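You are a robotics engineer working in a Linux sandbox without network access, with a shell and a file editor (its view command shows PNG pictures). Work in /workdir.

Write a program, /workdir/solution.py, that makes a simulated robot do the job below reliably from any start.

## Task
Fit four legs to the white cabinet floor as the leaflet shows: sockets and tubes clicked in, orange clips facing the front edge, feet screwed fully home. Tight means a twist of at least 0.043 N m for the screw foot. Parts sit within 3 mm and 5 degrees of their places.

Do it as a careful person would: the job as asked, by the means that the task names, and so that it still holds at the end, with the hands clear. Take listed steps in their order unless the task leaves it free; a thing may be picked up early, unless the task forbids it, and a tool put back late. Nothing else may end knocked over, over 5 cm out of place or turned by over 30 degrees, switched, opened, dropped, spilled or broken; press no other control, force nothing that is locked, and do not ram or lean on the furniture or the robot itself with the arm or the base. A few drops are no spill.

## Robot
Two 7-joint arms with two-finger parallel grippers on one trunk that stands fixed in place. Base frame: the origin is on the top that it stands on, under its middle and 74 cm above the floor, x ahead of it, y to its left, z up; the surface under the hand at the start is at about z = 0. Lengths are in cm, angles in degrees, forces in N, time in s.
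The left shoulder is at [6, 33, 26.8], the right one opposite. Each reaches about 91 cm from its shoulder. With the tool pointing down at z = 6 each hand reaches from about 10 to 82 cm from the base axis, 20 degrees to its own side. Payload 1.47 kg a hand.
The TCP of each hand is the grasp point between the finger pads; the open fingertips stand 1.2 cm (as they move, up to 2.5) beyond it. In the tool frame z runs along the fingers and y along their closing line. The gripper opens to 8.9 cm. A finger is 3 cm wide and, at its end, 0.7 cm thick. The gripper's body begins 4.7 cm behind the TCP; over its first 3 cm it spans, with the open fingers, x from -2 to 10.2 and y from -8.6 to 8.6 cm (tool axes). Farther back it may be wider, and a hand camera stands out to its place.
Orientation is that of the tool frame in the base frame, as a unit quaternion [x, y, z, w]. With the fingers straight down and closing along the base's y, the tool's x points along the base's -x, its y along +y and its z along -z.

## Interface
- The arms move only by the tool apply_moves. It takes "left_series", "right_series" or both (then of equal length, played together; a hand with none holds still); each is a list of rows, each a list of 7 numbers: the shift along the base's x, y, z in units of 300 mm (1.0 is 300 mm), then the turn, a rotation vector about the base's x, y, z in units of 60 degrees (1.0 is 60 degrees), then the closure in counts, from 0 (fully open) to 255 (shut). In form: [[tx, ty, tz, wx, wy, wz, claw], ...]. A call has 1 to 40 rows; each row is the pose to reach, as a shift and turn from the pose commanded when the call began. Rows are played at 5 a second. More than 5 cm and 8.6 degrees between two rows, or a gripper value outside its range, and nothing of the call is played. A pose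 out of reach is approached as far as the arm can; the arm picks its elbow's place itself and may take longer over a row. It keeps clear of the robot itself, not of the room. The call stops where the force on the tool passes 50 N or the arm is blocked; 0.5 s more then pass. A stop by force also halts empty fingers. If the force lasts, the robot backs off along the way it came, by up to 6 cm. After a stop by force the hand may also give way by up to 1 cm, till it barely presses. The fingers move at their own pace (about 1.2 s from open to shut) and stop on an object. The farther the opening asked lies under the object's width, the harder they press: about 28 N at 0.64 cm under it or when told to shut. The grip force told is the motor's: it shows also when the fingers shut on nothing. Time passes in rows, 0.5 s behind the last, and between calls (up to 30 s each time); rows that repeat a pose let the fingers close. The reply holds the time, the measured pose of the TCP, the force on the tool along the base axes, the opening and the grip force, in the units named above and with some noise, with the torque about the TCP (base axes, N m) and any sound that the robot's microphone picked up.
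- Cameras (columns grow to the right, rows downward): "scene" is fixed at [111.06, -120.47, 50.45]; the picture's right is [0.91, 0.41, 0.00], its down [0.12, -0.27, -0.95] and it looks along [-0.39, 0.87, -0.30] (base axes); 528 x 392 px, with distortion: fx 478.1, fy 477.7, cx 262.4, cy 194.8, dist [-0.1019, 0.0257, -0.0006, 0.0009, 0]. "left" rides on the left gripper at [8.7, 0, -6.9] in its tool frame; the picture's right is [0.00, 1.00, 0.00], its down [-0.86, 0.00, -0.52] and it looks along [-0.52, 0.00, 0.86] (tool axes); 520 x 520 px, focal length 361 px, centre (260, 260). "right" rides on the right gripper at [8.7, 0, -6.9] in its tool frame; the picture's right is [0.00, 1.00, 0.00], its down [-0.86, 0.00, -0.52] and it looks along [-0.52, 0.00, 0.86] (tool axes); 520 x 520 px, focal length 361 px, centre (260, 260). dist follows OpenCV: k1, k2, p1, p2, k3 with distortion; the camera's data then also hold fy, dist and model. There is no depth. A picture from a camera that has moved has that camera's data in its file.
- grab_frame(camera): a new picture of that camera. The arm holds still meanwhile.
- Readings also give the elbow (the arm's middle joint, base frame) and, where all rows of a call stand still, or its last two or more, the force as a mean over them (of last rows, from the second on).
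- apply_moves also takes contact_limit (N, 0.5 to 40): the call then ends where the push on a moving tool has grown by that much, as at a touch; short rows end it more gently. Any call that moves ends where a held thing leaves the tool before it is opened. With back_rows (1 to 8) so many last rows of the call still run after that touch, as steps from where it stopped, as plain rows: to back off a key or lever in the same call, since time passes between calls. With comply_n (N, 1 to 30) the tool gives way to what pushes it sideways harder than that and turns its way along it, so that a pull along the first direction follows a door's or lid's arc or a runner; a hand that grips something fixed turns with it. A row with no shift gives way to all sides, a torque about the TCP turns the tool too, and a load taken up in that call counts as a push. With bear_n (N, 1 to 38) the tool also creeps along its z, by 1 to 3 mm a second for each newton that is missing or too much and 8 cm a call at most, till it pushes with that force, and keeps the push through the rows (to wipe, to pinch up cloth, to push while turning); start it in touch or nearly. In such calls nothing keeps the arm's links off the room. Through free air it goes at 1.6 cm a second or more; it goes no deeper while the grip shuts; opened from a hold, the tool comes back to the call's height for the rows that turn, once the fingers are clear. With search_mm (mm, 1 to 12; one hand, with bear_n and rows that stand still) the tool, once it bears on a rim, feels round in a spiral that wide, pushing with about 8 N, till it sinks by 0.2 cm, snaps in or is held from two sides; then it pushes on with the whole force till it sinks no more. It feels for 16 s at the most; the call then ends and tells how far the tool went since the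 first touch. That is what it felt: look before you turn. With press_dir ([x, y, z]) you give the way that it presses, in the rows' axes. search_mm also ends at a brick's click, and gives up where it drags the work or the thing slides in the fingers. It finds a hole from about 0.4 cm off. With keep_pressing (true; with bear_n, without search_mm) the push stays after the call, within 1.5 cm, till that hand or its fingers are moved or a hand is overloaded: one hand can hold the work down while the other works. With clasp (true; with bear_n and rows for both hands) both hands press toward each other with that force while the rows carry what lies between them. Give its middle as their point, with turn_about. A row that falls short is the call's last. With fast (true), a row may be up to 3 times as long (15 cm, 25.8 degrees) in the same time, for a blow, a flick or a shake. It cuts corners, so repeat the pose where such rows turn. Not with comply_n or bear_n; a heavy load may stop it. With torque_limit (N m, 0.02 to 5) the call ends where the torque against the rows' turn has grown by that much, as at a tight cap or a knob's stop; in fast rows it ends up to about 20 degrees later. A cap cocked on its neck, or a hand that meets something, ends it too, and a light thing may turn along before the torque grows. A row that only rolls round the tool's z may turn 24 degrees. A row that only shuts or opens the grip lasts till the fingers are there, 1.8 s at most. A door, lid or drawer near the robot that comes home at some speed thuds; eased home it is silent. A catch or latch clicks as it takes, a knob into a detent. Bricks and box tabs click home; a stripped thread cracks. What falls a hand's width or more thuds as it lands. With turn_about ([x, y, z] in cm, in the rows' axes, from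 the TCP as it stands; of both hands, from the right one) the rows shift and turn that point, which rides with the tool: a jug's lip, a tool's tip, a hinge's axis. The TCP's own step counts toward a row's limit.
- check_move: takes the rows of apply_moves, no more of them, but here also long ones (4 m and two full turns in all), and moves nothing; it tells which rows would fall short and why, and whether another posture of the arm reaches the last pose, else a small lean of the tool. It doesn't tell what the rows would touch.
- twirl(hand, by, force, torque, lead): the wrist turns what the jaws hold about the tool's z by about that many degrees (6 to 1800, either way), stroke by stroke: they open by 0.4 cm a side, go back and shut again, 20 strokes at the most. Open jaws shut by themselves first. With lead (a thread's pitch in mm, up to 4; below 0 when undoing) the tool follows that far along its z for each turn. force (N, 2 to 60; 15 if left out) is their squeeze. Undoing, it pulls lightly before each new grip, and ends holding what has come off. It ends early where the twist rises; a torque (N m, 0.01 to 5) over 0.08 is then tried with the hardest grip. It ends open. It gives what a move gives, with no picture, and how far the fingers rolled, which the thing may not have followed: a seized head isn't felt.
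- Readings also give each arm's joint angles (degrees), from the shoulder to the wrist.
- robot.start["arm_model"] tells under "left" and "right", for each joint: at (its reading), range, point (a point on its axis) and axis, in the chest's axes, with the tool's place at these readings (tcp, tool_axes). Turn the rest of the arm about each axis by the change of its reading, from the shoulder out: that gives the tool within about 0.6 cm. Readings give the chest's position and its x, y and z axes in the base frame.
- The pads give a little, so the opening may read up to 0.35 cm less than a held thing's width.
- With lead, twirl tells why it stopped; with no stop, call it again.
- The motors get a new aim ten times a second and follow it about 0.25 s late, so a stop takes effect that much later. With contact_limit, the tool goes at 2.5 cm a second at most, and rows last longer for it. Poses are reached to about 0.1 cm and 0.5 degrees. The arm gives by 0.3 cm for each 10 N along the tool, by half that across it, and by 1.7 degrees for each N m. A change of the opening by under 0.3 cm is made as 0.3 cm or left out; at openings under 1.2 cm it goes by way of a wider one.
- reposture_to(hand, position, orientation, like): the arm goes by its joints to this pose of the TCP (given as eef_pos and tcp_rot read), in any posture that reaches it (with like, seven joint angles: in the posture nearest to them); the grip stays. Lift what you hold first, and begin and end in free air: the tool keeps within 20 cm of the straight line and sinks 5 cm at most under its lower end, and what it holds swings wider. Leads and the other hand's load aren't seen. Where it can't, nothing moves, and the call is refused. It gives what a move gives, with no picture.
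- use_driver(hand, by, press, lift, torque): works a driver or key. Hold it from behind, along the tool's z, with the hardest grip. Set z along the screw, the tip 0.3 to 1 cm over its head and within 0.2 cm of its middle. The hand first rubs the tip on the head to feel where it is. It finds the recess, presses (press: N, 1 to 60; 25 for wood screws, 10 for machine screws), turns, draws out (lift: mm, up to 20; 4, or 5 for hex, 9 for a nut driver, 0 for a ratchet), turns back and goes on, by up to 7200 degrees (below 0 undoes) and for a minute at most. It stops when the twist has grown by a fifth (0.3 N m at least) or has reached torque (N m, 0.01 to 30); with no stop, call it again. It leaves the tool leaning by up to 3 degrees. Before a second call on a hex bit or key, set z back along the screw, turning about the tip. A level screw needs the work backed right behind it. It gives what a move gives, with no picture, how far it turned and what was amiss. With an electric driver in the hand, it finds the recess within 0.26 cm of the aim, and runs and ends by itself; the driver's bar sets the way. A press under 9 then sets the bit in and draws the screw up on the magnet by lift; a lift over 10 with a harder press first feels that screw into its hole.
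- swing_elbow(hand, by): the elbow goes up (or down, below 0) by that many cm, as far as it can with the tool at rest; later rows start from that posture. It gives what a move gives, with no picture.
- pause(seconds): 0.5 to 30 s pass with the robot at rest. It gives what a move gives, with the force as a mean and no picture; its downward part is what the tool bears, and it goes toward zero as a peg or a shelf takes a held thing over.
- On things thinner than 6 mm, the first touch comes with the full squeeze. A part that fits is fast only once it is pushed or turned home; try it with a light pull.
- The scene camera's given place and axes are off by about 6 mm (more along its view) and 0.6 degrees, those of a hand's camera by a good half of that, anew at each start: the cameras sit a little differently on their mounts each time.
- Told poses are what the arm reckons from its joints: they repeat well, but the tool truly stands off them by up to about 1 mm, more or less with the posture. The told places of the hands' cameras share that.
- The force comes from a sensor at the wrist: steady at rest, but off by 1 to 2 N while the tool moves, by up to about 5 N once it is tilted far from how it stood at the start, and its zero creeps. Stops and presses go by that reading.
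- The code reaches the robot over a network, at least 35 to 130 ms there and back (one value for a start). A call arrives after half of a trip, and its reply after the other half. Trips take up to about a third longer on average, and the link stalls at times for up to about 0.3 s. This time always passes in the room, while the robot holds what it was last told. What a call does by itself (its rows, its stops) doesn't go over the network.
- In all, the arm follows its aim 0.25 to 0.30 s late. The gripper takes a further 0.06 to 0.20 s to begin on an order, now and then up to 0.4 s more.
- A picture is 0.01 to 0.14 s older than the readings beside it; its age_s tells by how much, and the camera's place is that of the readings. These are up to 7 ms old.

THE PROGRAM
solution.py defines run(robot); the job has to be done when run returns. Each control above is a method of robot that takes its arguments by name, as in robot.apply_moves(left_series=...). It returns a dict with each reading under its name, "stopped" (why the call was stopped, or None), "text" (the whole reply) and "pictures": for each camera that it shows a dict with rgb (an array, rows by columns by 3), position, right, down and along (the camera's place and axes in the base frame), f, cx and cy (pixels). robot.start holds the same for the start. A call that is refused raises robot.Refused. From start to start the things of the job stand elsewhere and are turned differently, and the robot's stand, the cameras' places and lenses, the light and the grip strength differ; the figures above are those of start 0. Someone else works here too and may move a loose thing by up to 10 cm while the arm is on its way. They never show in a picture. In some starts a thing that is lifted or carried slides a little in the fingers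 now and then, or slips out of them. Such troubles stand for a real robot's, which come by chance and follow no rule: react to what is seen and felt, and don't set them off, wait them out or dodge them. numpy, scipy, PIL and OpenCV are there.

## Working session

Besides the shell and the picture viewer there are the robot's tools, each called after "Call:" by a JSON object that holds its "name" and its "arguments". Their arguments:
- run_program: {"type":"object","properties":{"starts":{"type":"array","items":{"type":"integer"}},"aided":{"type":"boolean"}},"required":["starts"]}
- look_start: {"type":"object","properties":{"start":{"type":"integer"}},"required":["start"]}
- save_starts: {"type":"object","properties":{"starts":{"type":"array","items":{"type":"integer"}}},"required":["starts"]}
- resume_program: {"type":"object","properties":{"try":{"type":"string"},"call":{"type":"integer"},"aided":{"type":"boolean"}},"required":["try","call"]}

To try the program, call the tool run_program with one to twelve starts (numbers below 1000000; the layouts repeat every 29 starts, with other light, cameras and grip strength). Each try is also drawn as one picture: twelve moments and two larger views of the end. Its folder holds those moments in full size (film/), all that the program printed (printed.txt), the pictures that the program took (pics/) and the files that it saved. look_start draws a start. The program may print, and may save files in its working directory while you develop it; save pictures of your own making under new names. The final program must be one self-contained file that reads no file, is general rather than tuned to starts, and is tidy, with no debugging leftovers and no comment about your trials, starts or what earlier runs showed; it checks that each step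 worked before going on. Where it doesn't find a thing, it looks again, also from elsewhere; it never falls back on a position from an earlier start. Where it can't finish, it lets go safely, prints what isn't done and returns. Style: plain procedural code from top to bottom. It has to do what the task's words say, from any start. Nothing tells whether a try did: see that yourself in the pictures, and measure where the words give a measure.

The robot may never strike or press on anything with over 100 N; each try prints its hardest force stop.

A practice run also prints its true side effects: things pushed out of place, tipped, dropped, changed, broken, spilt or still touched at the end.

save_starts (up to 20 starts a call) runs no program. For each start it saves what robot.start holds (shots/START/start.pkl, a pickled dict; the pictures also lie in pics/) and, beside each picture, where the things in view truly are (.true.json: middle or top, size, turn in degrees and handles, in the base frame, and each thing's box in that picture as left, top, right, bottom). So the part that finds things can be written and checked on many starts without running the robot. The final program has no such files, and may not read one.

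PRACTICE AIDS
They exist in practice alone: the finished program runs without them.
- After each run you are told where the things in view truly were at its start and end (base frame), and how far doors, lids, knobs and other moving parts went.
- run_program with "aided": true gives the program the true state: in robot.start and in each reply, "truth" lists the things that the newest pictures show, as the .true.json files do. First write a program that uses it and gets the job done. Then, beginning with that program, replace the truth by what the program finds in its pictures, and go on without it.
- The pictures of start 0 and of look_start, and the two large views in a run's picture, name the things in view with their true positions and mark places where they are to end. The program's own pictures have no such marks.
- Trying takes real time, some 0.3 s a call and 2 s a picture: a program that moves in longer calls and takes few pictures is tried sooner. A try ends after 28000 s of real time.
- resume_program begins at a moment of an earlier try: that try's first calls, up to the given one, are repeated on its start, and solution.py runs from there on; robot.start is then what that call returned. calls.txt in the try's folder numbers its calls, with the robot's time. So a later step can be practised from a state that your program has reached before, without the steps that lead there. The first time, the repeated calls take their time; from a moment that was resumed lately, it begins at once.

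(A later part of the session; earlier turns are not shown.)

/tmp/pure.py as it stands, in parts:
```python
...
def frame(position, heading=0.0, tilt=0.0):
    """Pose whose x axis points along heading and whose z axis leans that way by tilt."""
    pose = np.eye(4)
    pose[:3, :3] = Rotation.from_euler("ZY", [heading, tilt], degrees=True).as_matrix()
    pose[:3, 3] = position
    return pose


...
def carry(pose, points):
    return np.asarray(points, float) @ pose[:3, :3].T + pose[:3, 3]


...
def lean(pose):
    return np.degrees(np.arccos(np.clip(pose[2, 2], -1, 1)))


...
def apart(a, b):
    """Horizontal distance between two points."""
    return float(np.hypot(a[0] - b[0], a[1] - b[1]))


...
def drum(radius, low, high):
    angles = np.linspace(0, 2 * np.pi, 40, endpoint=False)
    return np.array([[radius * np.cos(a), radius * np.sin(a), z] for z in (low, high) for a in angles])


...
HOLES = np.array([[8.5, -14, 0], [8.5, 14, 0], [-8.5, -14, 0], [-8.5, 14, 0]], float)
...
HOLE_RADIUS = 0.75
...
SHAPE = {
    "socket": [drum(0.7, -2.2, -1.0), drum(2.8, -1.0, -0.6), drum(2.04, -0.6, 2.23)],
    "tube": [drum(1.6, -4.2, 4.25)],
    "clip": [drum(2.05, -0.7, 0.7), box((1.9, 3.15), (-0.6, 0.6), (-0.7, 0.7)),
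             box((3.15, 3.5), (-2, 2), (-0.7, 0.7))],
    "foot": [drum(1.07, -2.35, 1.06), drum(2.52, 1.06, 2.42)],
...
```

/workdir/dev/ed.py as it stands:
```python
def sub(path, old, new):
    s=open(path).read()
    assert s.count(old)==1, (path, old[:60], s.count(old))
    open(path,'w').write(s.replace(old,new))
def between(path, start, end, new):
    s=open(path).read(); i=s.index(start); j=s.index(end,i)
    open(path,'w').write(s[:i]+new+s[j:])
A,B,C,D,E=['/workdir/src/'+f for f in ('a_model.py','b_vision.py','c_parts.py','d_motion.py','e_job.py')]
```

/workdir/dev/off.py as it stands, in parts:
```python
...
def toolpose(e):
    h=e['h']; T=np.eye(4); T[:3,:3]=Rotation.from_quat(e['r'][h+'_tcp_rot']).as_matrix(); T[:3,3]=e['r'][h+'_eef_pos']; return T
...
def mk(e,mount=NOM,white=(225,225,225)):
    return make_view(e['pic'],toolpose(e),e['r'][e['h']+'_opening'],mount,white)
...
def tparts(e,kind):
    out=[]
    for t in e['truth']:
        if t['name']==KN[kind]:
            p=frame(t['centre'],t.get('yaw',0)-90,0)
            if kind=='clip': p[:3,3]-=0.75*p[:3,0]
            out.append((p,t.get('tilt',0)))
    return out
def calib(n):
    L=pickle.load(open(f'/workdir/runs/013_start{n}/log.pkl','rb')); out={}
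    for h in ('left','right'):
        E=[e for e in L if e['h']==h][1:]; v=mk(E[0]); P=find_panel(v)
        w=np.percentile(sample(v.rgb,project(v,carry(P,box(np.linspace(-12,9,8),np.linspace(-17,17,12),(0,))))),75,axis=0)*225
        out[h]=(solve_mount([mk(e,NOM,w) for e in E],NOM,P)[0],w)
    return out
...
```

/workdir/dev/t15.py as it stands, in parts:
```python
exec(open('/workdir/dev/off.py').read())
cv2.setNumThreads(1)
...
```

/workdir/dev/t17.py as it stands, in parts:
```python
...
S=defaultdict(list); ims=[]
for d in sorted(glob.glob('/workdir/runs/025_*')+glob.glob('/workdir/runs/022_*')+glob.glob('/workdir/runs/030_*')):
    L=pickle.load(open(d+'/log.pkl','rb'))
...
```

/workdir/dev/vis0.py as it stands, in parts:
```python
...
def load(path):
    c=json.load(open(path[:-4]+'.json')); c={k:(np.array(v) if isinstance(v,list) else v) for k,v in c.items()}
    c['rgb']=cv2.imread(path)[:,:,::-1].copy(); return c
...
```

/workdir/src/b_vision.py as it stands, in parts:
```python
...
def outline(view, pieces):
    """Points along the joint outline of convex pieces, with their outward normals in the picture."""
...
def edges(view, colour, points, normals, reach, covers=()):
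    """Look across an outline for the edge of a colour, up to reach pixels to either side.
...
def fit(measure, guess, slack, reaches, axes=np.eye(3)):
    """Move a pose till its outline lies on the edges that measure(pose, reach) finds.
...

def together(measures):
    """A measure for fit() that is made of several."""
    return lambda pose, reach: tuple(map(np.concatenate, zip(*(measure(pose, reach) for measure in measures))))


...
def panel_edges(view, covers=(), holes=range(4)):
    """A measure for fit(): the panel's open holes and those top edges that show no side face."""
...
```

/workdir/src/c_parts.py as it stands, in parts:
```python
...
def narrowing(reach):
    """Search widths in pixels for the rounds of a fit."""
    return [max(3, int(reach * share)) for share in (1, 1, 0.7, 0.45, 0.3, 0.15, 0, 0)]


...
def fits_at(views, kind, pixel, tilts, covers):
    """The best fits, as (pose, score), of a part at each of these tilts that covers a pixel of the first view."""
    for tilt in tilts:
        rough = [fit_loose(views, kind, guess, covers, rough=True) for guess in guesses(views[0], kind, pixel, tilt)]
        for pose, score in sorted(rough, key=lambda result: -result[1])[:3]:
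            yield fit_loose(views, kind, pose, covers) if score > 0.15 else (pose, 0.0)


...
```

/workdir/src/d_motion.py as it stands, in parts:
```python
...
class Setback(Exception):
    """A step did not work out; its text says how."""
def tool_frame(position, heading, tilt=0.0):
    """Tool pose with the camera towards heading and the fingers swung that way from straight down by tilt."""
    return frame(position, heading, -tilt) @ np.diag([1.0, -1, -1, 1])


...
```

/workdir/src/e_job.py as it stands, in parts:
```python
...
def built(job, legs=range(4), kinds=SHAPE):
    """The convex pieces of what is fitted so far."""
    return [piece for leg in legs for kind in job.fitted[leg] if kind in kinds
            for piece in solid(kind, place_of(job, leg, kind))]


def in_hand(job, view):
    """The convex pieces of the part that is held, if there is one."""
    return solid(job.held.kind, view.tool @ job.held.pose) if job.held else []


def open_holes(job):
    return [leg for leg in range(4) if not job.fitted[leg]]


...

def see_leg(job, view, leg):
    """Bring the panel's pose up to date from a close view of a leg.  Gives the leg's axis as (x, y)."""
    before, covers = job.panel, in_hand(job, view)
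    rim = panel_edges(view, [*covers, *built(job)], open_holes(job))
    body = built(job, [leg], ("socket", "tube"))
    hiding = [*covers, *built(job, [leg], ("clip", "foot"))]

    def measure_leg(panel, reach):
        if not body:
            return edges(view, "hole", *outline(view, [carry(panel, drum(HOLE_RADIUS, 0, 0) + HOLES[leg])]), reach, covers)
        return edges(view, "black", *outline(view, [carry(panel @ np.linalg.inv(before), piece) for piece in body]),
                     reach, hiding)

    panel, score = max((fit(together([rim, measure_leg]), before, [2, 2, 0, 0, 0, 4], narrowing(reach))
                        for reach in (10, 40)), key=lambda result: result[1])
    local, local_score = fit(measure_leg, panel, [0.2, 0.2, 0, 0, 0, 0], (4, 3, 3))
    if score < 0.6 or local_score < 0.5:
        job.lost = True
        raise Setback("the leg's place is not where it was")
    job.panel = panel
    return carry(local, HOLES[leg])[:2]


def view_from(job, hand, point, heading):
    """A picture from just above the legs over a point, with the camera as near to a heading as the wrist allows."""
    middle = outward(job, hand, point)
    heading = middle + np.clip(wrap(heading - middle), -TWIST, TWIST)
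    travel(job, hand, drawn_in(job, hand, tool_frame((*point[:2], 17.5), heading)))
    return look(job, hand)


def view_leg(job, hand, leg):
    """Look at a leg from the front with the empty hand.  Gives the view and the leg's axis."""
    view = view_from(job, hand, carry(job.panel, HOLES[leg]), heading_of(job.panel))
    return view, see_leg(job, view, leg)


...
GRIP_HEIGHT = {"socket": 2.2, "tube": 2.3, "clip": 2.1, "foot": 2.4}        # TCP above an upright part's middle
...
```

```bash
cd /workdir; cp src/e_job.py /tmp/e_old.py; cat > /tmp/e.py <<'EOF'
exec(open('/workdir/dev/ed.py').read())
between(E,'def see_leg(','def view_from(','''def see_leg(job, view, leg):
    """Bring the panel's pose up to date from a close view of a leg.  Gives the leg's axis at its top, as (x, y)."""
    hole, covers = frame(HOLES[leg]), in_hand(job, view)
    rim = panel_edges(view, [*covers, *built(job)], open_holes(job))
    body = [carry(np.linalg.inv(job.panel @ hole), piece) for piece in built(job, [leg], ("socket", "tube"))]
    colour, body = ("black", body) if body else ("hole", [drum(HOLE_RADIUS, 0, 0)])
    hiding, top = [*covers, *built(job, [leg], ("clip", "foot"))], np.vstack(body)[:, 2].max()

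    def measure_leg(base, reach):
        return edges(view, colour, *outline(view, [carry(base, piece) for piece in body]), reach, hiding)

    both, slack = together([rim, lambda panel, reach: measure_leg(panel @ hole, reach)]), [2, 2, 0, 0, 0, 4]
    panel, score = max((fit(both, job.panel, slack, narrowing(reach)) for reach in (10, 40)), key=lambda fit: fit[1])
    base, base_score = fit(measure_leg, panel @ hole, [0.2, 0.2, 0, 0, 0, 0], (4, 3, 3))
    if top > 0 and min(score, base_score) < 0.75:       # a socket has some play, so the leg may lean
        panel, score = max((panel, score), fit(rim, panel, slack, narrowing(10)), key=lambda fit: fit[1])
        base, base_score = fit(measure_leg, panel @ hole, [0.2, 0.2, 0.05, 1, 1, 0], narrowing(12))
    if score < 0.6 or base_score < 0.5:
        job.lost = True
        raise Setback("the leg's place is not where it was")
    job.panel = panel
    return carry(base, [0, 0, top])[:2]


''')
s=open(E).read().replace("key=lambda fit: fit[1]","key=by_score").replace("key=lambda result: result[1])","key=by_score)"); open(E,'w').write(s)
sub(B,'def together(','''def by_score(result):
    return result[1]


def together(''')
s=open(C).read().replace("key=lambda result: -result[1]","key=by_score, reverse=True"); open(C,'w').write(s)
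EOF
python3 /tmp/e.py; cat > dev/t19.py <<'EOF'
exec(open('/workdir/dev/off.py').read())
cv2.setNumThreads(1)
exec(open('/workdir/src/d_motion.py').read())
exec(open('/tmp/e_old.py').read()); S0=see_leg
SC=[]
exec(open('/workdir/src/e_job.py').read().replace("    if top > 0 and min(score, base_score) <","    SC[:]=[score,base_score]\n    if top > 0 and min(score, base_score) <").replace("    if score < 0.6 or base_score","    SC.extend([score,base_score,lean(base)])\n    if score < 0.6 or base_score")); S1=see_leg
hold=lambda k:np.linalg.inv(tool_frame((0,0,GRIP_HEIGHT[k]),0))
A=[]
for d in sorted(glob.glob('/workdir/runs/025_*'))[::2]+['/workdir/runs/'+x for x in ('029_start44','031_start16','031_start24','031_start33','029_start47')]:
    for e in pickle.load(open(d+'/log.pkl','rb')):
        if not ('view_leg' in e['tag'] or e['tag'].endswith('insert')): continue
        T=toolpose(e); leg=int(np.argmin([apart(h,T[:,3]) for h in carry(e['panel'],HOLES)])); f=e['fitted'][leg]
        if not f or T[2,2]>-.99: continue
        held=None
        if e['tag'].endswith('insert'):
            k,p=min(((k,p) for k in SHAPE for p,t in tparts(e,k)),key=lambda x:np.linalg.norm(x[1][:3,3]-T[:3,3])); held=SimpleNamespace(kind=k,pose=np.linalg.inv(T)@p)
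        v=mk(e,e['mount'],e['white']); h=carry(e['panel'],HOLES[leg])
        so,ti=min(tparts(e,'socket'),key=lambda x:apart(x[0][:,3],h)); true=so[:2,3]
        if 'tube' in f:
            tu=min(tparts(e,'tube'),key=lambda x:apart(x[0][:,3],h))[0][:2,3]; true=tu+(tu-true)*(ti>0)
        out=[]
        for S in (S0,S1):
            job=SimpleNamespace(panel=e['panel'],fitted=e['fitted'],held=held)
            try: out.append(S(job,v,leg)-true)
            except Setback: out.append(np.full(2,np.nan))
        A.append([*out[0],*out[1],*SC,ti])
        if min(SC[:2])<.75: print(d[-11:],e['n'],len(f),'tilt',ti,out[0],out[1],np.array(SC))
A=np.array(A); print(len(A),np.nanstd(A[:,:4],0),np.percentile(A[:,4:6],[5,25,50],axis=0))
EOF
OMP_NUM_THREADS=1 OPENBLAS_NUM_THREADS=1 python3 dev/t19.py | tail -50
```

```text
025_start30 362 2 tilt 0 [0.1 0. ] [0.16 0.06] [0.83 0.73 1.   0.89 0.7 ]
025_start33 626 5 tilt 0 [-0.04 -0.02] [-0.04 -0.03] [0.93 0.72 0.99 0.72 0.05]
025_start35 347 4 tilt 0 [-0.08  0.06] [-0.08  0.06] [0.94 0.74 1.   0.74 0.03]
025_start56 365 4 tilt 0 [0.13 0.09] [0.13 0.09] [0.93 0.72 1.   0.72 0.02]
025_start56 583 5 tilt 0 [0.11 0.11] [0.11 0.11] [0.88 0.68 0.94 0.67 0.  ]
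031_start16 352 1 tilt 0 [-0.04  0.01] [-0.03  0.01] [0.82 0.73 0.91 0.73 0.44]
031_start16 713 3 tilt 0 [0.11 0.02] [0.08 0.02] [0.8  0.68 0.96 0.73 1.05]
031_start16 752 3 tilt 0 [ 0.03 -0.01] [ 0.02 -0.01] [0.81 0.73 1.   0.85 0.8 ]
031_start16 794 4 tilt 0 [-0.06 -0.02] [-0.1   0.01] [0.82 0.52 0.99 0.57 0.17]
031_start16 899 3 tilt 0 [-0.02 -0.02] [-0.01 -0.01] [0.82 0.67 1.   0.68 0.06]
031_start16 955 3 tilt 2 [nan nan] [-0.04  0.  ] [0.72 0.41 1.   0.84 2.19]
031_start16 969 3 tilt 2 [nan nan] [-0.05  0.03] [0.58 0.44 1.   0.79 2.15]
031_start16 977 3 tilt 2 [nan nan] [-0.07  0.03] [0.57 0.41 1.   0.82 2.34]
031_start16 985 3 tilt 2 [nan nan] [-0.06  0.05] [0.58 0.37 1.   0.8  2.  ]
031_start16 993 3 tilt 2 [nan nan] [-0.08  0.05] [0.55 0.43 1.   0.78 2.22]
031_start16 1001 3 tilt 2 [nan nan] [-0.05  0.03] [0.54 0.41 1.   0.81 2.36]
031_start16 1009 3 tilt 2 [nan nan] [-0.08  0.04] [0.6  0.41 1.   0.9  2.13]
031_start16 1017 3 tilt 2 [nan nan] [-0.02  0.03] [0.58 0.34 1.   0.83 2.15]
031_start24 261 1 tilt 0 [-0.04  0.06] [-0.04  0.06] [0.83 0.73 0.94 0.73 0.11]
031_start24 668 4 tilt 0 [-0.01  0.05] [-0.    0.05] [0.9  0.59 1.   0.59 0.02]
031_start24 800 2 tilt 0 [-0.02  0.07] [0.05 0.08] [0.73 0.72 0.8  0.76 0.76]
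031_start24 942 3 tilt 2 [-0.28  0.23] [-0.27  0.22] [0.76 0.68 0.86 0.68 0.1 ]
031_start24 1414 5 tilt 0 [ 0.02 -0.  ] [0.02 0.  ] [0.91 0.59 1.   0.59 0.01]
212 [0.07 0.06 0.07 0.06] [[0.77 0.64]
 [0.91 0.85]
 [0.95 0.9 ]]
```

```bash
cd /workdir && ls && wc -l src/*.py dev/*.py && cat dev/build.sh && cat src/a_model.py
```

```text
__pycache__
dev
pics
runs
shots
solution.py
src
start0
   129 src/a_model.py
   248 src/b_vision.py
   117 src/c_parts.py
   234 src/d_motion.py
   722 src/e_job.py
    14 dev/drop.py
     8 dev/ed.py
    18 dev/ex1.py
    26 dev/ex2.py
    35 dev/ex3.py
    24 dev/ex4.py
     7 dev/ex5.py
    95 dev/ex6.py
     8 dev/ex7.py
    15 dev/ex8.py
    33 dev/ex9.py
    11 dev/hist.py
    53 dev/lib0.py
    14 dev/mont.py
    41 dev/off.py
    13 dev/pic.py
    96 dev/shim.py
    22 dev/stat1.py
    18 dev/t1.py
    21 dev/t10.py
    33 dev/t11.py
    30 dev/t12.py
    13 dev/t13.py
    34 dev/t14.py
    30 dev/t15.py
    27 dev/t16.py
    23 dev/t17.py
     9 dev/t18.py
    28 dev/t19.py
    18 dev/t2.py
    12 dev/t3.py
    20 dev/t4.py
    37 dev/t5.py
    39 dev/t6.py
    29 dev/t7.py
    10 dev/t8.py
    21 dev/t9.py
    14 dev/tab.py
    11 dev/tab2.py
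     8 dev/v1.py
    10 dev/v2.py
    17 dev/vis0.py
  2495 total
#!/bin/sh
cd /workdir; cat src/*.py > /tmp/pure.py; if [ "$1" = pure ]; then cp /tmp/pure.py solution.py; else cat /tmp/pure.py dev/shim.py $1 > solution.py; fi; python3 -m py_compile solution.py && wc -l solution.py
"""Fit four legs to the cabinet floor: sockets, tubes, toe-kick clips, screw feet.

Lengths are in cm, angles in degrees, forces in N.  A pose is a 4 x 4 matrix in the base frame.
Things are located by fitting the outlines of their known shapes to the hand cameras' pictures.
"""
import contextlib
import itertools
from types import SimpleNamespace

import cv2
import numpy as np
from scipy.spatial.transform import Rotation


# ---------------------------------------------------------------- geometry

def frame(position, heading=0.0, tilt=0.0):
    """Pose whose x axis points along heading and whose z axis leans that way by tilt."""
    pose = np.eye(4)
    pose[:3, :3] = Rotation.from_euler("ZY", [heading, tilt], degrees=True).as_matrix()
    pose[:3, 3] = position
    return pose


def nudge(pose, change, axes=np.eye(3)):
    """Shift a pose by change[:3] and turn it by the rotation vector change[3:], both in axes."""
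    moved = pose.copy()
    moved[:3, :3] = Rotation.from_rotvec(axes @ change[3:], degrees=True).as_matrix() @ pose[:3, :3]
    moved[:3, 3] += axes @ change[:3]
    return moved


def shifted(pose, shift):
    moved = pose.copy()
    moved[:3, 3] += shift
    return moved


def lifted(pose, by):
    return shifted(pose, [0, 0, by])


def carry(pose, points):
    return np.asarray(points, float) @ pose[:3, :3].T + pose[:3, 3]


def bearing(vector):
    return np.degrees(np.arctan2(vector[1], vector[0]))


def heading_of(pose):
    """The heading of a pose as frame() takes it: where a lying part's axis points, else its x axis."""
    return bearing(pose[:, 2]) if lying(pose) else bearing(pose[:, 1]) - 90


def wrap(angle, period=360.0):
    return (angle + period / 2) % period - period / 2


def lean(pose):
    return np.degrees(np.arccos(np.clip(pose[2, 2], -1, 1)))


def lying(pose):
    return 10 < lean(pose) < 170


def turn_between(a, b):
    return np.degrees(Rotation.from_matrix(a[:3, :3].T @ b[:3, :3]).magnitude())


def apart(a, b):
    """Horizontal distance between two points."""
    return float(np.hypot(a[0] - b[0], a[1] - b[1]))


def unit(vectors):
    return vectors / (np.linalg.norm(vectors, axis=-1, keepdims=True) + 1e-9)


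def ramp(value, zero, one):
    return np.clip((value - zero) / (one - zero), 0, 1)


def drum(radius, low, high):
    angles = np.linspace(0, 2 * np.pi, 40, endpoint=False)
    return np.array([[radius * np.cos(a), radius * np.sin(a), z] for z in (low, high) for a in angles])


def box(xs, ys, zs):
    return np.array(list(itertools.product(xs, ys, zs)), float)


# ---------------------------------------------------------------- the kit

PANEL_TOP = 1.8
BOARD_TOP = 2.2
PANEL_HALF = np.array([13.5, 19.0])     # the panel's x axis points to its front edge
HOLES = np.array([[8.5, -14, 0], [8.5, 14, 0], [-8.5, -14, 0], [-8.5, 14, 0]], float)
FRONT_LEGS = (0, 1)
HOLE_RADIUS = 0.75
LABEL = np.array([11.6, 0, 0])
LABEL_LENGTH = 11.0

# Convex pieces of each part, about its middle (the clip: about its ring, plate along x).
SHAPE = {
    "socket": [drum(0.7, -2.2, -1.0), drum(2.8, -1.0, -0.6), drum(2.04, -0.6, 2.23)],
    "tube": [drum(1.6, -4.2, 4.25)],
    "clip": [drum(2.05, -0.7, 0.7), box((1.9, 3.15), (-0.6, 0.6), (-0.7, 0.7)),
             box((3.15, 3.5), (-2, 2), (-0.7, 0.7))],
    "foot": [drum(1.07, -2.35, 1.06), drum(2.52, 1.06, 2.42)],
}
COLOUR = {"socket": "black", "tube": "black", "clip": "orange", "foot": "grey"}
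HOME = {"socket": 2.8, "tube": 6.6, "clip": 5.7, "foot": 9.8}       # height of the fitted part's middle
STORED = {"socket": 3.2, "tube": 4.7, "clip": 2.9, "foot": 2.9}     # the same on a board
FALLEN = {"socket": (30, 105, 180), "tube": (90,), "clip": (90,), "foot": (67, 180)}    # tilts it can rest at


def solid(kind, pose):
    return [carry(pose, piece) for piece in SHAPE[kind]]


def summit(kind, pose):
    """The middle of an upright part's top."""
    return carry(pose, [0, 0, np.vstack(SHAPE[kind])[:, 2].max()])


def underside(kind, pose):
    return min(piece[:, 2].min() for piece in solid(kind, pose))
```

```bash
cd /workdir && cat src/e_job.py
```

```text
# ---------------------------------------------------------------- keeping track of the work

def place_of(job, leg, kind):
    """The pose that a part has when it is fitted to this leg."""
    return frame((*carry(job.panel, HOLES[leg])[:2], HOME[kind]), bearing(job.panel[:, 0]))


def built(job, legs=range(4), kinds=SHAPE):
    """The convex pieces of what is fitted so far."""
    return [piece for leg in legs for kind in job.fitted[leg] if kind in kinds
            for piece in solid(kind, place_of(job, leg, kind))]


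def in_hand(job, view):
    """The convex pieces of the part that is held, if there is one."""
    return solid(job.held.kind, view.tool @ job.held.pose) if job.held else []


def open_holes(job):
    return [leg for leg in range(4) if not job.fitted[leg]]


def overview(job, hand, x, y):
    """A picture from high above this point of the table."""
    if not job.held:
        job.width[hand] = FULL_OPENING
    travel(job, hand, drawn_in(job, hand, tool_frame((x - 5, y, 36), 0, 20)))
    return look(job, hand)


def locate_panel(job, hand):
    """Find the panel from above.  Gives the view that showed it."""
    legs = [carry(np.linalg.inv(job.panel), piece) for piece in built(job)]
    for x, y in ((55, -8), (60, 2), (60, -18), (48, -8), (50, 12), (50, -28)):
        if abs(y - job.shoulder[hand][1]) < 55:
            view = overview(job, hand, x, y)
            panel = find_panel(view, in_hand(job, view), legs, open_holes(job))
            if panel is not None:
                job.panel, job.lost = panel, False
                return view
    raise Setback("the cabinet floor was not found")


def calibrate(job, hand):
    """Learn the camera's white and its true place on the hand from views of the panel."""
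    views = [locate_panel(job, hand)]
    face = project(views[0], carry(job.panel, box(np.linspace(-12, 9, 8), np.linspace(-17, 17, 12), (0,))))
    job.white[hand] = job.white[hand] * np.percentile(sample(views[0].rgb, face[in_sight(views[0], face)]), 75, axis=0)
    corner = min(carry(job.panel, 0.7 * HOLES), key=lambda point: apart(point, job.shoulder[hand]))
    for height, roll in ((24, 0), (24, -110), (12, -110), (12, 0), (12, 110), (24, 110)):
        goal = tool_frame((*corner[:2], height), outward(job, hand, corner) + roll)
        move(job, hand, goal)
        views.append(look(job, hand))
    mount, panel, score = solve_mount(views, job.mount[hand], job.panel)
    if score < 0.8:
        raise Setback(f"the {hand} camera's views of the cabinet floor do not agree")
    job.mount[hand], job.panel = mount, panel


def longest_reaches(job, panel, hands):
    return sorted((apart(hole, job.shoulder[hand]) for hole, hand in zip(carry(panel, HOLES), hands)), reverse=True)


def share_legs(job):
    """The hand for each leg: one front and one back leg each, with the longest reach as short as it can be."""
    shares = [front + back for front in itertools.permutations(HANDS) for back in itertools.permutations(HANDS)]
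    return min(shares, key=lambda hands: longest_reaches(job, job.panel, hands))


def see_leg(job, view, leg):
    """Bring the panel's pose up to date from a close view of a leg.  Gives the leg's axis at its top, as (x, y)."""
    hole, covers = frame(HOLES[leg]), in_hand(job, view)
    rim = panel_edges(view, [*covers, *built(job)], open_holes(job))
    body = [carry(np.linalg.inv(job.panel @ hole), piece) for piece in built(job, [leg], ("socket", "tube"))]
    colour, body = ("black", body) if body else ("hole", [drum(HOLE_RADIUS, 0, 0)])
    hiding, top = [*covers, *built(job, [leg], ("clip", "foot"))], np.vstack(body)[:, 2].max()

    def measure_leg(base, reach):
        return edges(view, colour, *outline(view, [carry(base, piece) for piece in body]), reach, hiding)

    both, slack = together([rim, lambda panel, reach: measure_leg(panel @ hole, reach)]), [2, 2, 0, 0, 0, 4]
    panel, score = max((fit(both, job.panel, slack, narrowing(reach)) for reach in (10, 40)), key=by_score)
    base, base_score = fit(measure_leg, panel @ hole, [0.2, 0.2, 0, 0, 0, 0], (4, 3, 3))
    if top > 0 and min(score, base_score) < 0.75:       # a socket has some play, so the leg may lean
        panel, score = max((panel, score), fit(rim, panel, slack, narrowing(10)), key=by_score)
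        base, base_score = fit(measure_leg, panel @ hole, [0.2, 0.2, 0.05, 1, 1, 0], narrowing(12))
    if score < 0.6 or base_score < 0.5:
        job.lost = True
        raise Setback("the leg's place is not where it was")
    job.panel = panel
    return carry(base, [0, 0, top])[:2]


def view_from(job, hand, point, heading):
    """A picture from just above the legs over a point, with the camera as near to a heading as the wrist allows."""
    middle = outward(job, hand, point)
    heading = middle + np.clip(wrap(heading - middle), -TWIST, TWIST)
    travel(job, hand, drawn_in(job, hand, tool_frame((*point[:2], 17.5), heading)))
    return look(job, hand)


def view_leg(job, hand, leg):
    """Look at a leg from the front with the empty hand.  Gives the view and the leg's axis."""
    view = view_from(job, hand, carry(job.panel, HOLES[leg]), heading_of(job.panel))
    return view, see_leg(job, view, leg)


def fit_seated(job, view, kind, leg, axis):
    """Fit a part that sits on a leg's axis, home or not yet.  Gives its pose and a score."""
    floor, covers, turns = PANEL_TOP, [], (0,)
    if kind == "clip":
        covers = [np.maximum(piece, [-np.inf, -np.inf, HOME[kind] + 0.7]) for piece in built(job, [leg], ("tube", "foot"))]
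        turns = range(-60, 61, 20)
    elif kind != "socket":
        below = "socket" if kind == "tube" else "tube"
        floor = summit(below, place_of(job, leg, below))[2]
    measure, slack = part_edges(view, kind, floor, covers), [0.1, 0.1, 0.4, 0, 0, 20 * (kind == "clip")]
    return max((fit(measure, frame((*axis, height), heading_of(job.panel) + turn), slack, narrowing(10))
                for height in np.arange(HOME[kind], RESTING[kind] + 0.5, 0.6) for turn in turns),
               key=by_score)


# ---------------------------------------------------------------- choosing a grasp

GRIP_HEIGHT = {"socket": 2.2, "tube": 2.3, "clip": 2.1, "foot": 2.4}        # TCP above an upright part's middle
GRIP_POINT = {"socket": (0, 0, 2.8), "tube": (0, 0, 2.0), "clip": (-1.5, 0, 0), "foot": (0, 0, 1.75)}   # if fallen
GRIP_WIDTH = {"socket": 4.08, "tube": 3.2, "clip": 4.08, "foot": 5.08}
WIDE_GRIP = 5.6         # across a socket's flange, or along a clip
ENTRY = {"socket": 4.0, "tube": 9.3, "clip": 11.6, "foot": 13.3}    # height of its middle where it meets its place
RESTING = {"socket": 3.7, "tube": 6.7, "clip": 5.7, "foot": 11.0}   # the same once it has slid in
LOOKOUT = {"socket": 9.3, "tube": 14.7, "clip": 18.2, "foot": 16.1}  # the same for a clear view of the place
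LAYOVER = {"socket": (30, 105), "tube": (90,), "clip": (35,), "foot": (67, 95)}     # tilts to lay it down at

# The hand as balls in the tool's frame (x, y, z, radius): open fingers, camera, finger links, body and wrist.
HAND = np.array([[0, 4, 0, 1.0], [0, -4, 0, 1.0], [8.2, 0, -7, 2.8], [0, 5.5, -5, 2.2], [0, -5.5, -5, 2.2],
                 [0, 0, -9.5, 4.2], [0, 0, -14, 4.2], [0, 0, -19, 4.2], [0, 0, -25, 5.5]])
FINGERTIPS = box((-1.5, 1.5), (0,), (2.5,))


def clearance(job, tools):
    """For each of an array of tool poses, how far the hand stays from the work top, the leaflet and the posts."""
    x, y, z = (tools[:, :3, :3] @ HAND[:, :3].T + tools[:, :3, 3:]).transpose(1, 0, 2)
    floor = np.where(HAND[:, 2] < 0, z - BOARD_TOP, np.inf)
    leaflet = np.maximum(0.86 * (x + 0.6 * z - 35.5), np.minimum(np.abs(y) - 27, z - 10))
    posts = [np.hypot(np.maximum(np.hypot(x - top[0], y - top[1]) - radius, 0), np.maximum(z - top[2], 0))
             for top, radius in job.posts]
    return (np.min([floor, leaflet, *posts], axis=0) - HAND[:, 3]).min(axis=1)


def room(job, hand, tools):
    """For each of an array of tool poses, the least margin to what stands about and to the arm's limits.

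    The arm is to be neither stretched nor folded, its wrist neither straight nor rolled to its end,
    and its elbow high where it reaches in over the leaflet.
    """
    arm, fingers = wrist(job, hand, tools), tools[:, :3, 2]
    stretch, out = np.linalg.norm(arm, axis=1), unit(arm * [1, 1, 0])
    cosine = (FOREARM ** 2 + stretch ** 2 - UPPER_ARM ** 2) / (2 * FOREARM * stretch)
    forearm = np.arcsin(arm[:, 2] / stretch) - np.arccos(np.clip(cosine, -1, 1))
    elbow = arm[:, 2] - FOREARM * np.sin(forearm) + 60 * np.maximum(0, SIDE[hand] * out[:, 1] + 0.1)
    pitch = forearm - np.radians(12.7)
    bend = (np.sin(pitch) * np.sum(out * fingers, axis=1) - np.cos(pitch) * fingers[:, 2]
            + 0.6 * np.abs(np.cross(out, fingers)[:, 2]))
    roll = np.abs(wrap(bearing(tools[:, :3, 1].T) + 90 - bearing(out.T)))
    return np.min([clearance(job, tools), (STRETCH - stretch) / 2, (stretch - 28) / 2, (elbow - 11) / 2, 8 * bend - 2,
                   (160 - roll) / 10, 2 - 2 * fingers[:, 2] - roll / 200], axis=0)


def clear_of(tool, floor):
    """A tool pose, raised if need be so that the fingertips stay off the floor."""
    return lifted(tool, max(0.0, floor + 0.3 - carry(tool, FINGERTIPS)[:, 2].min()))


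def beyond_panel(job, points):
    """How far points lie outside the panel along each of its two axes."""
    return np.abs(carry(np.linalg.inv(job.panel), points)[..., :2]) - PANEL_HALF


def feasible(job, hand, way):
    """Whether the arm reaches a grasp, and the open fingers miss the panel's edge on their way down."""
    tips = carry(way.grasp, box((-1.5, 0, 1.5), np.array([-1, 1]) * (way.width / 2 + 1.7), (2.0,)))
    blocked = (beyond_panel(job, tips).max(axis=1) < 0) & (tips[:, 2] < PANEL_TOP - 0.3)
    return not blocked.any() and reachable(job, hand, way.grasp)


def slanting_grasps(job, hand, kind, part, targets):
    """Ways to take a fallen part across its axis and bring it to one of the target poses, roomiest first."""
    turns = range(0, 360, 30) if lean(part) > 170 else (0,)
    floor = max(0.0, underside(kind, part))
    ways = []
    for turn, side, tilt in itertools.product(turns, (0, 180), range(-25, 71, 5)):
        heading = heading_of(part) + turn
        pose = frame(part[:3, 3], heading, lean(part))
        grasp = clear_of(tool_frame(carry(pose, GRIP_POINT[kind]), heading + side, tilt), floor)
        margins = room(job, hand, np.concatenate([[grasp], targets @ np.linalg.inv(pose) @ grasp]))
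        ways.append(SimpleNamespace(grasp=grasp, part=pose, target=targets[np.argmax(margins[1:])],
                                    width=WIDE_GRIP if lean(part) > 170 or kind == "clip" else GRIP_WIDTH[kind],
                                    room=min(margins[0], margins[1:].max())))
    return sorted(ways, key=lambda way: -way.room)


def way_for_fallen(job, hand, kind, part, leg):
    """How to take a fallen part: straight to its place, else to a layover on the panel that allows that."""
    layovers = np.array([rested(kind, frame(job.panel[:3, 3] + [x, y, 0], heading, tilt)) for x, y, heading, tilt
                         in itertools.product((-3, 3), (-4, 4), range(0, 360, 30), LAYOVER[kind])])
    choices = [layovers]
    if kind != "clip":      # a clip that stands on edge falls flat at its layover
        places = np.array([frame((*place_of(job, leg, kind)[:2, 3], RESTING[kind]), turn) for turn in range(0, 360, 15)])
        for way in slanting_grasps(job, hand, kind, part, places)[:8] if hand == job.hand_for[leg] else ():
            if way.room > 1 and feasible(job, hand, way):
                way.target = None
                return way
        onward = np.array([slanting_grasps(job, job.hand_for[leg], kind, pose, places)[0].room for pose in layovers])
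        choices.insert(0, layovers[onward >= min(1.8, onward.max() - 0.3)])
    return next((way for targets in choices for way in slanting_grasps(job, hand, kind, part, targets)[:8]
                 if way.room > -0.5 and feasible(job, hand, way)), None)


def rested(kind, pose):
    """A part's pose, raised or lowered onto the panel."""
    return lifted(pose, PANEL_TOP - underside(kind, pose))


def as_it_hangs(job, hand, kind, pose, tilt=0.0):
    """Where a hand at this tilt sets down a part that has this pose in the tool's frame: on the panel's middle."""
    spot = job.panel[:3, 3] - [3, 0, 0]
    return rested(kind, tool_frame(spot, outward(job, hand, spot), tilt) @ pose)


def way_for_upright(job, hand, kind, part, leg):
    """How to take an upright part: from above, a clip across its ring, a stray one as its neighbours allow."""
    if kind == "clip":
        part = frame(part[:3, 3], heading_of(part))
        holds = sorted((tool_frame((0, 0, GRIP_HEIGHT[kind]), turn) for turn in (0, 180)), key=lambda hold: max(
            abs(twist(job, hand, pose @ hold)) for pose in (part, place_of(job, leg, kind))))
    else:
        part = frame(part[:3, 3], outward(job, hand, part[:, 3]))
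        holds = [tool_frame((0, 0, GRIP_HEIGHT[kind]), turn) for turn in (0, 30, -30, 60, -60, 90, -90, 120, -120)]
    ways = (SimpleNamespace(grasp=part @ hold, part=part, target=None, width=GRIP_WIDTH[kind]) for hold in holds)
    return next((way for way in ways if job.astray is None
                 or (clearance(job, way.grasp[None])[0] > 0.3 and feasible(job, hand, way))), None)


def way_out(job, hand, kind, part, misses):
    """How to lift a part out of a tight or far spot as it lies: first with the fingers along the panel's edge."""
    edge = heading_of(job.panel) + 90 * np.argmax(beyond_panel(job, part[:3, 3]))
    holds = [(edge + turn, 0) for turn in (0, 30, -30, 90, 60, -60)]
    holds += [(outward(job, hand, part[:, 3]) + turn, 25) for turn in (0, 30, -30)]
    ways = []
    for heading, tilt in holds:
        axes = frame((0, 0, 0), heading)
        points = carry(axes.T, np.vstack(solid(kind, part)))
        low, high = points.min(axis=0), points.max(axis=0)
        middle = carry(axes, [*(low + high)[:2] / 2, high[2] - 2])
        grasps = np.array([clear_of(tool_frame(middle, heading + side, tilt), max(0.0, low[2])) for side in (0, 180)])
        grasps[:, :3, 3] -= (grasps[:, 2:3, 3] - middle[2]) * grasps[:, :3, 2] * [1, 1, 0]
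        for grasp in grasps[np.argsort(-room(job, hand, grasps))]:
            way = SimpleNamespace(grasp=grasp, part=part, width=high[1] - low[1],
                                  target=as_it_hangs(job, hand, kind, np.linalg.inv(grasp) @ part, tilt))
            if (way.width < FULL_OPENING - 0.2 and clearance(job, grasp[None])[0] > -0.5
                    and abs(twist(job, hand, grasp)) < 160 and feasible(job, hand, way)):
                ways.append(way)
                break
    if not ways:
        raise Setback(f"the {kind} lies where it cannot be taken")
    return ways[misses % len(ways)]


def way_for(job, hand, kind, part, leg):
    """How to take a part: the tool's pose, the part's pose, its width there, and the layover if it needs one."""
< truncated lines 273-368 >
...3] > way.grasp[2, 3] + 1.2:
            raise Setback(f"a finger met something beside the {kind}")
        move(job, hand, lifted(tool_pose(job, hand), 0.5))
    width = grip(job, hand, 0)
    if not (GRIP_WIDTH[kind] - 0.4 if way.target is None else 1.0) < width < way.width + 0.4:
        raise Setback(f"the fingers did not close on the {kind}")
    job.held = SimpleNamespace(kind=kind, width=width, pose=np.linalg.inv(tool_pose(job, hand)) @ way.part)
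    rise(job, hand)
    job.astray, job.missed = None, []
    return way.target


def put_down(job, hand, target=None):
    """Set the held part down at a target pose, or else as it hangs."""
    if target is None:
        target = as_it_hangs(job, hand, job.held.kind, job.held.pose)
    goal = clear_of(target @ np.linalg.inv(job.held.pose), PANEL_TOP)
    travel(job, hand, lifted(goal, 2.5))
    move(job, hand, goal, guard=5)
    let_go(job, hand)
    job.astray = target[:3, 3]
    park(job, hand)


def fetch(job, hand, kind, leg):
    """Get a part into the hand; one that lies awkwardly or near the other hand comes by way of the panel."""
    for _ in range(4):
        for taker in sorted(HANDS, key=lambda other: other != hand):
            part = search(job, taker, kind)
            if part is not None:
                break
        else:
            raise Setback(f"no loose {kind} was found")
        if taker == hand and lean(part) > 10:       # a slanting hand may not see the leg later
            with contextlib.suppress(Setback):
                view_leg(job, hand, leg)
        layover = take(job, taker, kind, part, leg)
        if taker == hand and layover is None:
            return
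        put_down(job, taker, layover)
    raise Setback(f"the {kind} does not come to lie so that it can be fitted")


# ---------------------------------------------------------------- fitting a part

CLIP_LEAD = 1.0         # tightening the foot can only turn a clip clockwise, so it is set this far the other way


def slant(job):
    """The angle between the fingers and the held part's axis."""
    return 180 - lean(job.held.pose)


def aim(job, hand, axis, height, roll):
    """The tool pose that holds the part upright over an axis, with its middle at a height.

    A clip faces the front; with any other part the wrist stands this roll from its middle.
    """
    heading = bearing(job.panel[:, 0]) + CLIP_LEAD
    goal = frame((*axis, height), heading) @ np.linalg.inv(job.held.pose)
    if job.held.kind != "clip":
        heading += outward(job, hand, axis) + roll - tool_heading(goal)
    return frame((*axis, height), heading) @ np.linalg.inv(job.held.pose)


def rolls_for(job, hand, axis):
    """The wrist's rolls at which to try the held part over an axis, one after the other."""
    if slant(job) < 6 or job.held.kind == "clip":
        return [0, 70, -70]
    rolls = np.arange(-150, 151, 15)
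    tools = np.array([aim(job, hand, axis, RESTING[job.held.kind], roll) for roll in rolls])
    margins = room(job, hand, tools)
    return [rolls[i] for i in np.argsort(-margins)[:8] if margins[i] > 0 and reachable(job, hand, tools[i])][:3]


def insert(job, hand, leg):
    """Line the held part up with its place by sight, let it slide in and seat it.  Gives whether it did."""
    kind, recognised = job.held.kind, False
    for attempt in range(5):
        rolls = rolls_for(job, hand, place_of(job, leg, kind)[:2, 3])
        if not rolls:
            break
        roll = rolls[attempt % len(rolls)]
        lookout = aim(job, hand, place_of(job, leg, kind)[:2, 3], LOOKOUT[kind], roll)
        back = 2.5 + 4 * max(0.0, lookout[2, 0])
        travel(job, hand, shifted(lookout, frame((0, 0, 0), tool_heading(lookout))[:3, 0] * -back))
        view = look(job, hand)
        if abs(opening(job, hand) - job.held.width) > 0.5:
            lose_part(job, hand)
        pose, score = fit_held(view, kind, job.held.pose, built(job) if COLOUR[kind] == "black" else ())
        if score < (0.6 if attempt < 2 else 0.4):
            continue
        turned, job.held.pose, recognised = turn_between(job.held.pose, pose), pose, True
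        if turned > 8 and attempt < 3:      # the hand's approach has to be chosen anew
            continue
        axis = see_leg(job, view, leg) if slant(job) < 35 else place_of(job, leg, kind)[:2, 3]
        above = aim(job, hand, axis, ENTRY[kind] + 0.4, roll)
        if move(job, hand, lifted(above, 1.6), guard=7) and move(job, hand, above, guard=7):
            settle(job, hand, above)
            if slide_in(job, hand) and seat(job, hand, leg):
                return True
        move(job, hand, lifted(tool_pose(job, hand), max(0.0, above[2, 3] + 2 - tool_pose(job, hand)[2, 3])))
    if not recognised:
        put_down(job, hand)
    return False


def slide_in(job, hand):
    """Lower the part with a light push.  Gives whether it went in."""
    kind, height = job.held.kind, np.inf
    wait(job)
    force = max(1.0, 5 + job.reading[hand + "_wrist_force"][2]) if slant(job) > 15 else 5
    for _ in range(5):
        bear(job, hand, force, 30 if kind == "clip" else 14)
        before, height = height, (tool_pose(job, hand) @ job.held.pose)[2, 3]
        if height < RESTING[kind] + 0.2 or height > before - 0.1:
            break
    return height < RESTING[kind] + 0.5


def straddle(job, hand, kind, part):
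    """Bring the open fingers straight down around a part that sits on a leg.  Gives its pose in the tool's frame."""
    hold = tool_frame((0, 0, GRIP_HEIGHT[kind]), 0)
    grasp = frame(part[:3, 3], heading_of(part) if kind == "clip" else outward(job, hand, part[:, 3])) @ hold
    job.width[hand] = GRIP_WIDTH[kind] + CLEARANCE
    travel(job, hand, lifted(grasp, 6))
    if not move(job, hand, grasp, guard=7):
        raise Setback(f"a finger met something beside the {kind}")
    return np.linalg.inv(hold)


def retake(job, hand, kind, leg):
    """If a part is seen to sit loose in its place, grip it there from straight above.  Gives whether it does."""
    place = place_of(job, leg, kind)
    view = view_from(job, hand, place[:3, 3], heading_of(place))
    part, score = fit_seated(job, view, kind, leg, place[:2, 3])
    if score < 0.5:
        return False
    pose = straddle(job, hand, kind, part)
    width = grip(job, hand, 0)
    if abs(width - GRIP_WIDTH[kind]) > 0.3:
        raise Setback(f"the fingers did not close on the {kind}")
    job.held, job.astray = SimpleNamespace(kind=kind, width=width, pose=pose), None
    return True


def seat(job, hand, leg):
    """Hold the part that has slid in from straight above, and click it home if it is of that sort."""
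    kind = job.held.kind
    if slant(job) > 15:
        let_go(job, hand)
        job.astray = place_of(job, leg, kind)[:3, 3]
        park(job, hand)
        if not retake(job, hand, kind, leg):
            raise Setback(f"the {kind} did not stay in its place")
    if kind not in ("socket", "tube"):
        return True
    clicked = any("snap" in bear(job, hand, force)["text"] for force in (12, 18, 22, 25, 28))
    bear(job, hand, 2)
    return clicked


def fit_part(job, hand, kind, leg):
    """Fetch a part, unless one has fallen into its place, and fit it to a leg.  The opened fingers stay around it."""
    if job.held and (job.working != hand or slant(job) > 6):
        put_down(job, job.working)
    if job.astray is None or not (retake(job, hand, kind, leg) and seat(job, hand, leg)):
        if not job.held:
            fetch(job, hand, kind, leg)
        if not insert(job, hand, leg):
            job.lost = True
            raise Setback(f"the {kind} would not go in")
    job.fitted[leg].append(kind)
    let_go(job, hand)


def draw_panel_near(job):
    """If a leg's place is too far off, fit one socket and draw the panel along its diagonal by that socket."""
    def reach_after(pull):
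        return longest_reaches(job, shifted(job.panel, pull[1]), job.hand_for)[0]

    ways = HOLES @ job.panel[:3, :3].T / np.linalg.norm(HOLES[0])
    pulls = [(leg, length * ways[leg]) for length in np.arange(0, 4.1, 0.5) for leg in range(4)]
    leg, shift = min(pulls, key=lambda pull: max(reach_after(pull), EASY_REACH))
    if not shift.any():
        return
    hand = job.hand_for[leg]
    persist(job, hand, fit_part, "socket", leg)
    grip(job, hand, 0)
    move(job, hand, shifted(tool_pose(job, hand), shift), guard=15)
    let_go(job, hand)
    job.lost = True


# ---------------------------------------------------------------- clips and feet

FREE_TURN = 950.0       # a foot runs free for about this far
TIGHT = 0.043           # N m; at about three times this the whole leg turns in the panel


def clip_turn(job, view, leg, axis):
    """By how much a fitted clip is turned from the front."""
    pose, score = fit_seated(job, view, "clip", leg, axis)
    if score < 0.5 or abs(pose[2, 3] - HOME["clip"]) > 0.5:
        raise Setback("the clip is not seen resting on its socket")
    return wrap(heading_of(pose) - heading_of(job.panel))


def face_clip(job, hand, leg, aim_at, tolerance):
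    """Turn a fitted clip to the front, if need be, by closing the fingers on the ends of its plate."""
    for _ in range(6):
        view, axis = view_leg(job, hand, leg)
        error = clip_turn(job, view, leg, axis)
        if abs(error - aim_at) < tolerance:
            return
        heading = bearing(job.panel[:, 0]) + error + np.clip(aim_at - error, -15, 15)
        point = carry(frame((*axis, HOME["clip"] + 2.4), heading), [3.8, 0, 0])
        grasp = min((tool_frame(point, heading + turn) for turn in (0, 180)),
                    key=lambda pose: abs(twist(job, hand, pose)))
        job.width[hand] = 7.0
        travel(job, hand, lifted(grasp, 8))
        if move(job, hand, grasp, guard=7):
            settle(job, hand, grasp)
            grip(job, hand, 4.05)
            grip(job, hand, 7.0)
        move(job, hand, lifted(grasp, 9))
    raise Setback("a clip does not face the front")


def see_foot(job, hand, leg):
    """The pose of the foot that stands in a leg's tube."""
    view, axis = view_leg(job, hand, leg)
    pose, score = fit_seated(job, view, "foot", leg, axis)
    if score < 0.4:
        raise Setback("the foot is not seen on its tube")
    return pose


def tighten(job, hand, idle):
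    """Go on in small steps from where the foot began to bind, up to its stop.  Gives whether it is tight."""
    loads = []
    for _ in range(20):
        loads.append(roll(job, hand, -1.9, 2)[hand + "_moment"][2] - idle)
        load = np.mean(loads[-3:])
        if load > TIGHT + 0.028 or (len(loads) > 4 and load < 0.01):
            break
    return load > TIGHT + 0.012


def turn_foot(job, hand, free_turn):
    """Turn the foot between the open fingers clockwise, stroke by stroke.  Gives whether it came tight."""
    for _ in range(9):
        roll(job, hand, TWIST - present_twist(job, hand), 23)
        if abs(grip(job, hand, 0) - GRIP_WIDTH["foot"]) > 0.3:
            raise Setback("the fingers did not close on the foot")
        tight = False
        if free_turn > 0:
            stopped = roll(job, hand, -2 * TWIST, 20, bear_n=3, torque_limit=0.05)["stopped"]
            free_turn = 0 if stopped else free_turn - 2 * TWIST
        else:
            idle = torque(job, hand)
            tight = roll(job, hand, -155, 4, bear_n=3, torque_limit=0.03)["stopped"] and tighten(job, hand, idle)
        let_go(job, hand)
        if tight:
            return True
    return False


def screw_home(job, hand, leg):
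    """Screw a foot in till it is tight and is seen to be down on its tube."""
    free_turn = FREE_TURN
    if tool_pose(job, hand)[2, 3] > RESTING["foot"] + GRIP_HEIGHT["foot"] + 2.5:
        straddle(job, hand, "foot", see_foot(job, hand, leg))
        free_turn = 0
    if not turn_foot(job, hand, free_turn):
        raise Setback("a foot does not come tight")
    if see_foot(job, hand, leg)[2, 3] > HOME["foot"] + 0.35:
        raise Setback("a foot is tight before it is home")
    job.fitted[leg].append("tight")


# ---------------------------------------------------------------- the job

def persist(job, hand, step, *details):
    """Do a step.  After a setback get clear, find the panel again if need be, and try anew."""
    for attempt in range(8):
        try:
            if attempt:
                get_clear(job)
            if job.lost:
                locate_panel(job, hand)
            return step(job, hand, *details)
        except Setback as setback:
            print(f"Setback: {setback}.")
    raise Setback("a step failed eight times over")


def get_clear(job):
    if not job.held:
        let_go(job, job.working)
    park(job, job.working)


def assemble(job):
    for hand in HANDS:
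        park(job, hand)
    for hand in HANDS:
        persist(job, hand, calibrate)
    job.hand_for = share_legs(job)
    draw_panel_near(job)
    for kind in SHAPE:
        legs = [leg for leg in (FRONT_LEGS if kind == "clip" else range(4)) if kind not in job.fitted[leg]]
        for leg in sorted(legs, key=lambda leg: job.hand_for[leg] != job.working):
            persist(job, job.hand_for[leg], fit_part, kind, leg)
            if kind == "clip":
                persist(job, job.hand_for[leg], face_clip, leg, CLIP_LEAD, 2.0)
            if kind == "foot":
                persist(job, job.hand_for[leg], screw_home, leg)
    for leg in sorted(FRONT_LEGS, key=lambda leg: job.hand_for[leg] != job.working):
        persist(job, job.hand_for[leg], face_clip, leg, 0.0, 2.5)
        job.fitted[leg].append("facing")


def report(job):
    """Print what isn't done."""
    wanted = {"socket": "socket clicked in", "tube": "tube clicked in", "clip": "clip fitted",
              "foot": "foot set in", "tight": "foot screwed home", "facing": "clip seen to face the front"}
    for leg, done in enumerate(job.fitted):
        front = leg in FRONT_LEGS
        missing = [text for step, text in wanted.items()
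                   if step not in done and (front or step not in ("clip", "facing"))]
        state = "not done: " + ", ".join(missing) if missing else "done"
        print(f"Leg {leg + 1} ({'front' if front else 'back'}): {state}.")


def withdraw(job):
    get_clear(job)
    if job.held:
        put_down(job, job.working)


def run(robot):
    chest = np.array(robot.start["chest position"])
    job = SimpleNamespace(
        robot=robot, reading=dict(robot.start), working=HANDS[0], width=dict.fromkeys(HANDS, FULL_OPENING),
        shoulder={hand: chest + robot.start["arm_model"][hand]["point"][0] for hand in HANDS},
        mount={}, white={hand: np.full(3, 225.0) for hand in HANDS},
        panel=np.eye(4), lost=False, held=None, astray=None, missed=[], posts=[],
        hand_for=None, fitted=[[] for _ in HOLES])
    for stage in (assemble, withdraw):
        try:
            stage(job)
        except Setback as setback:
            print(f"Stopped: {setback}.")
    report(job)
```

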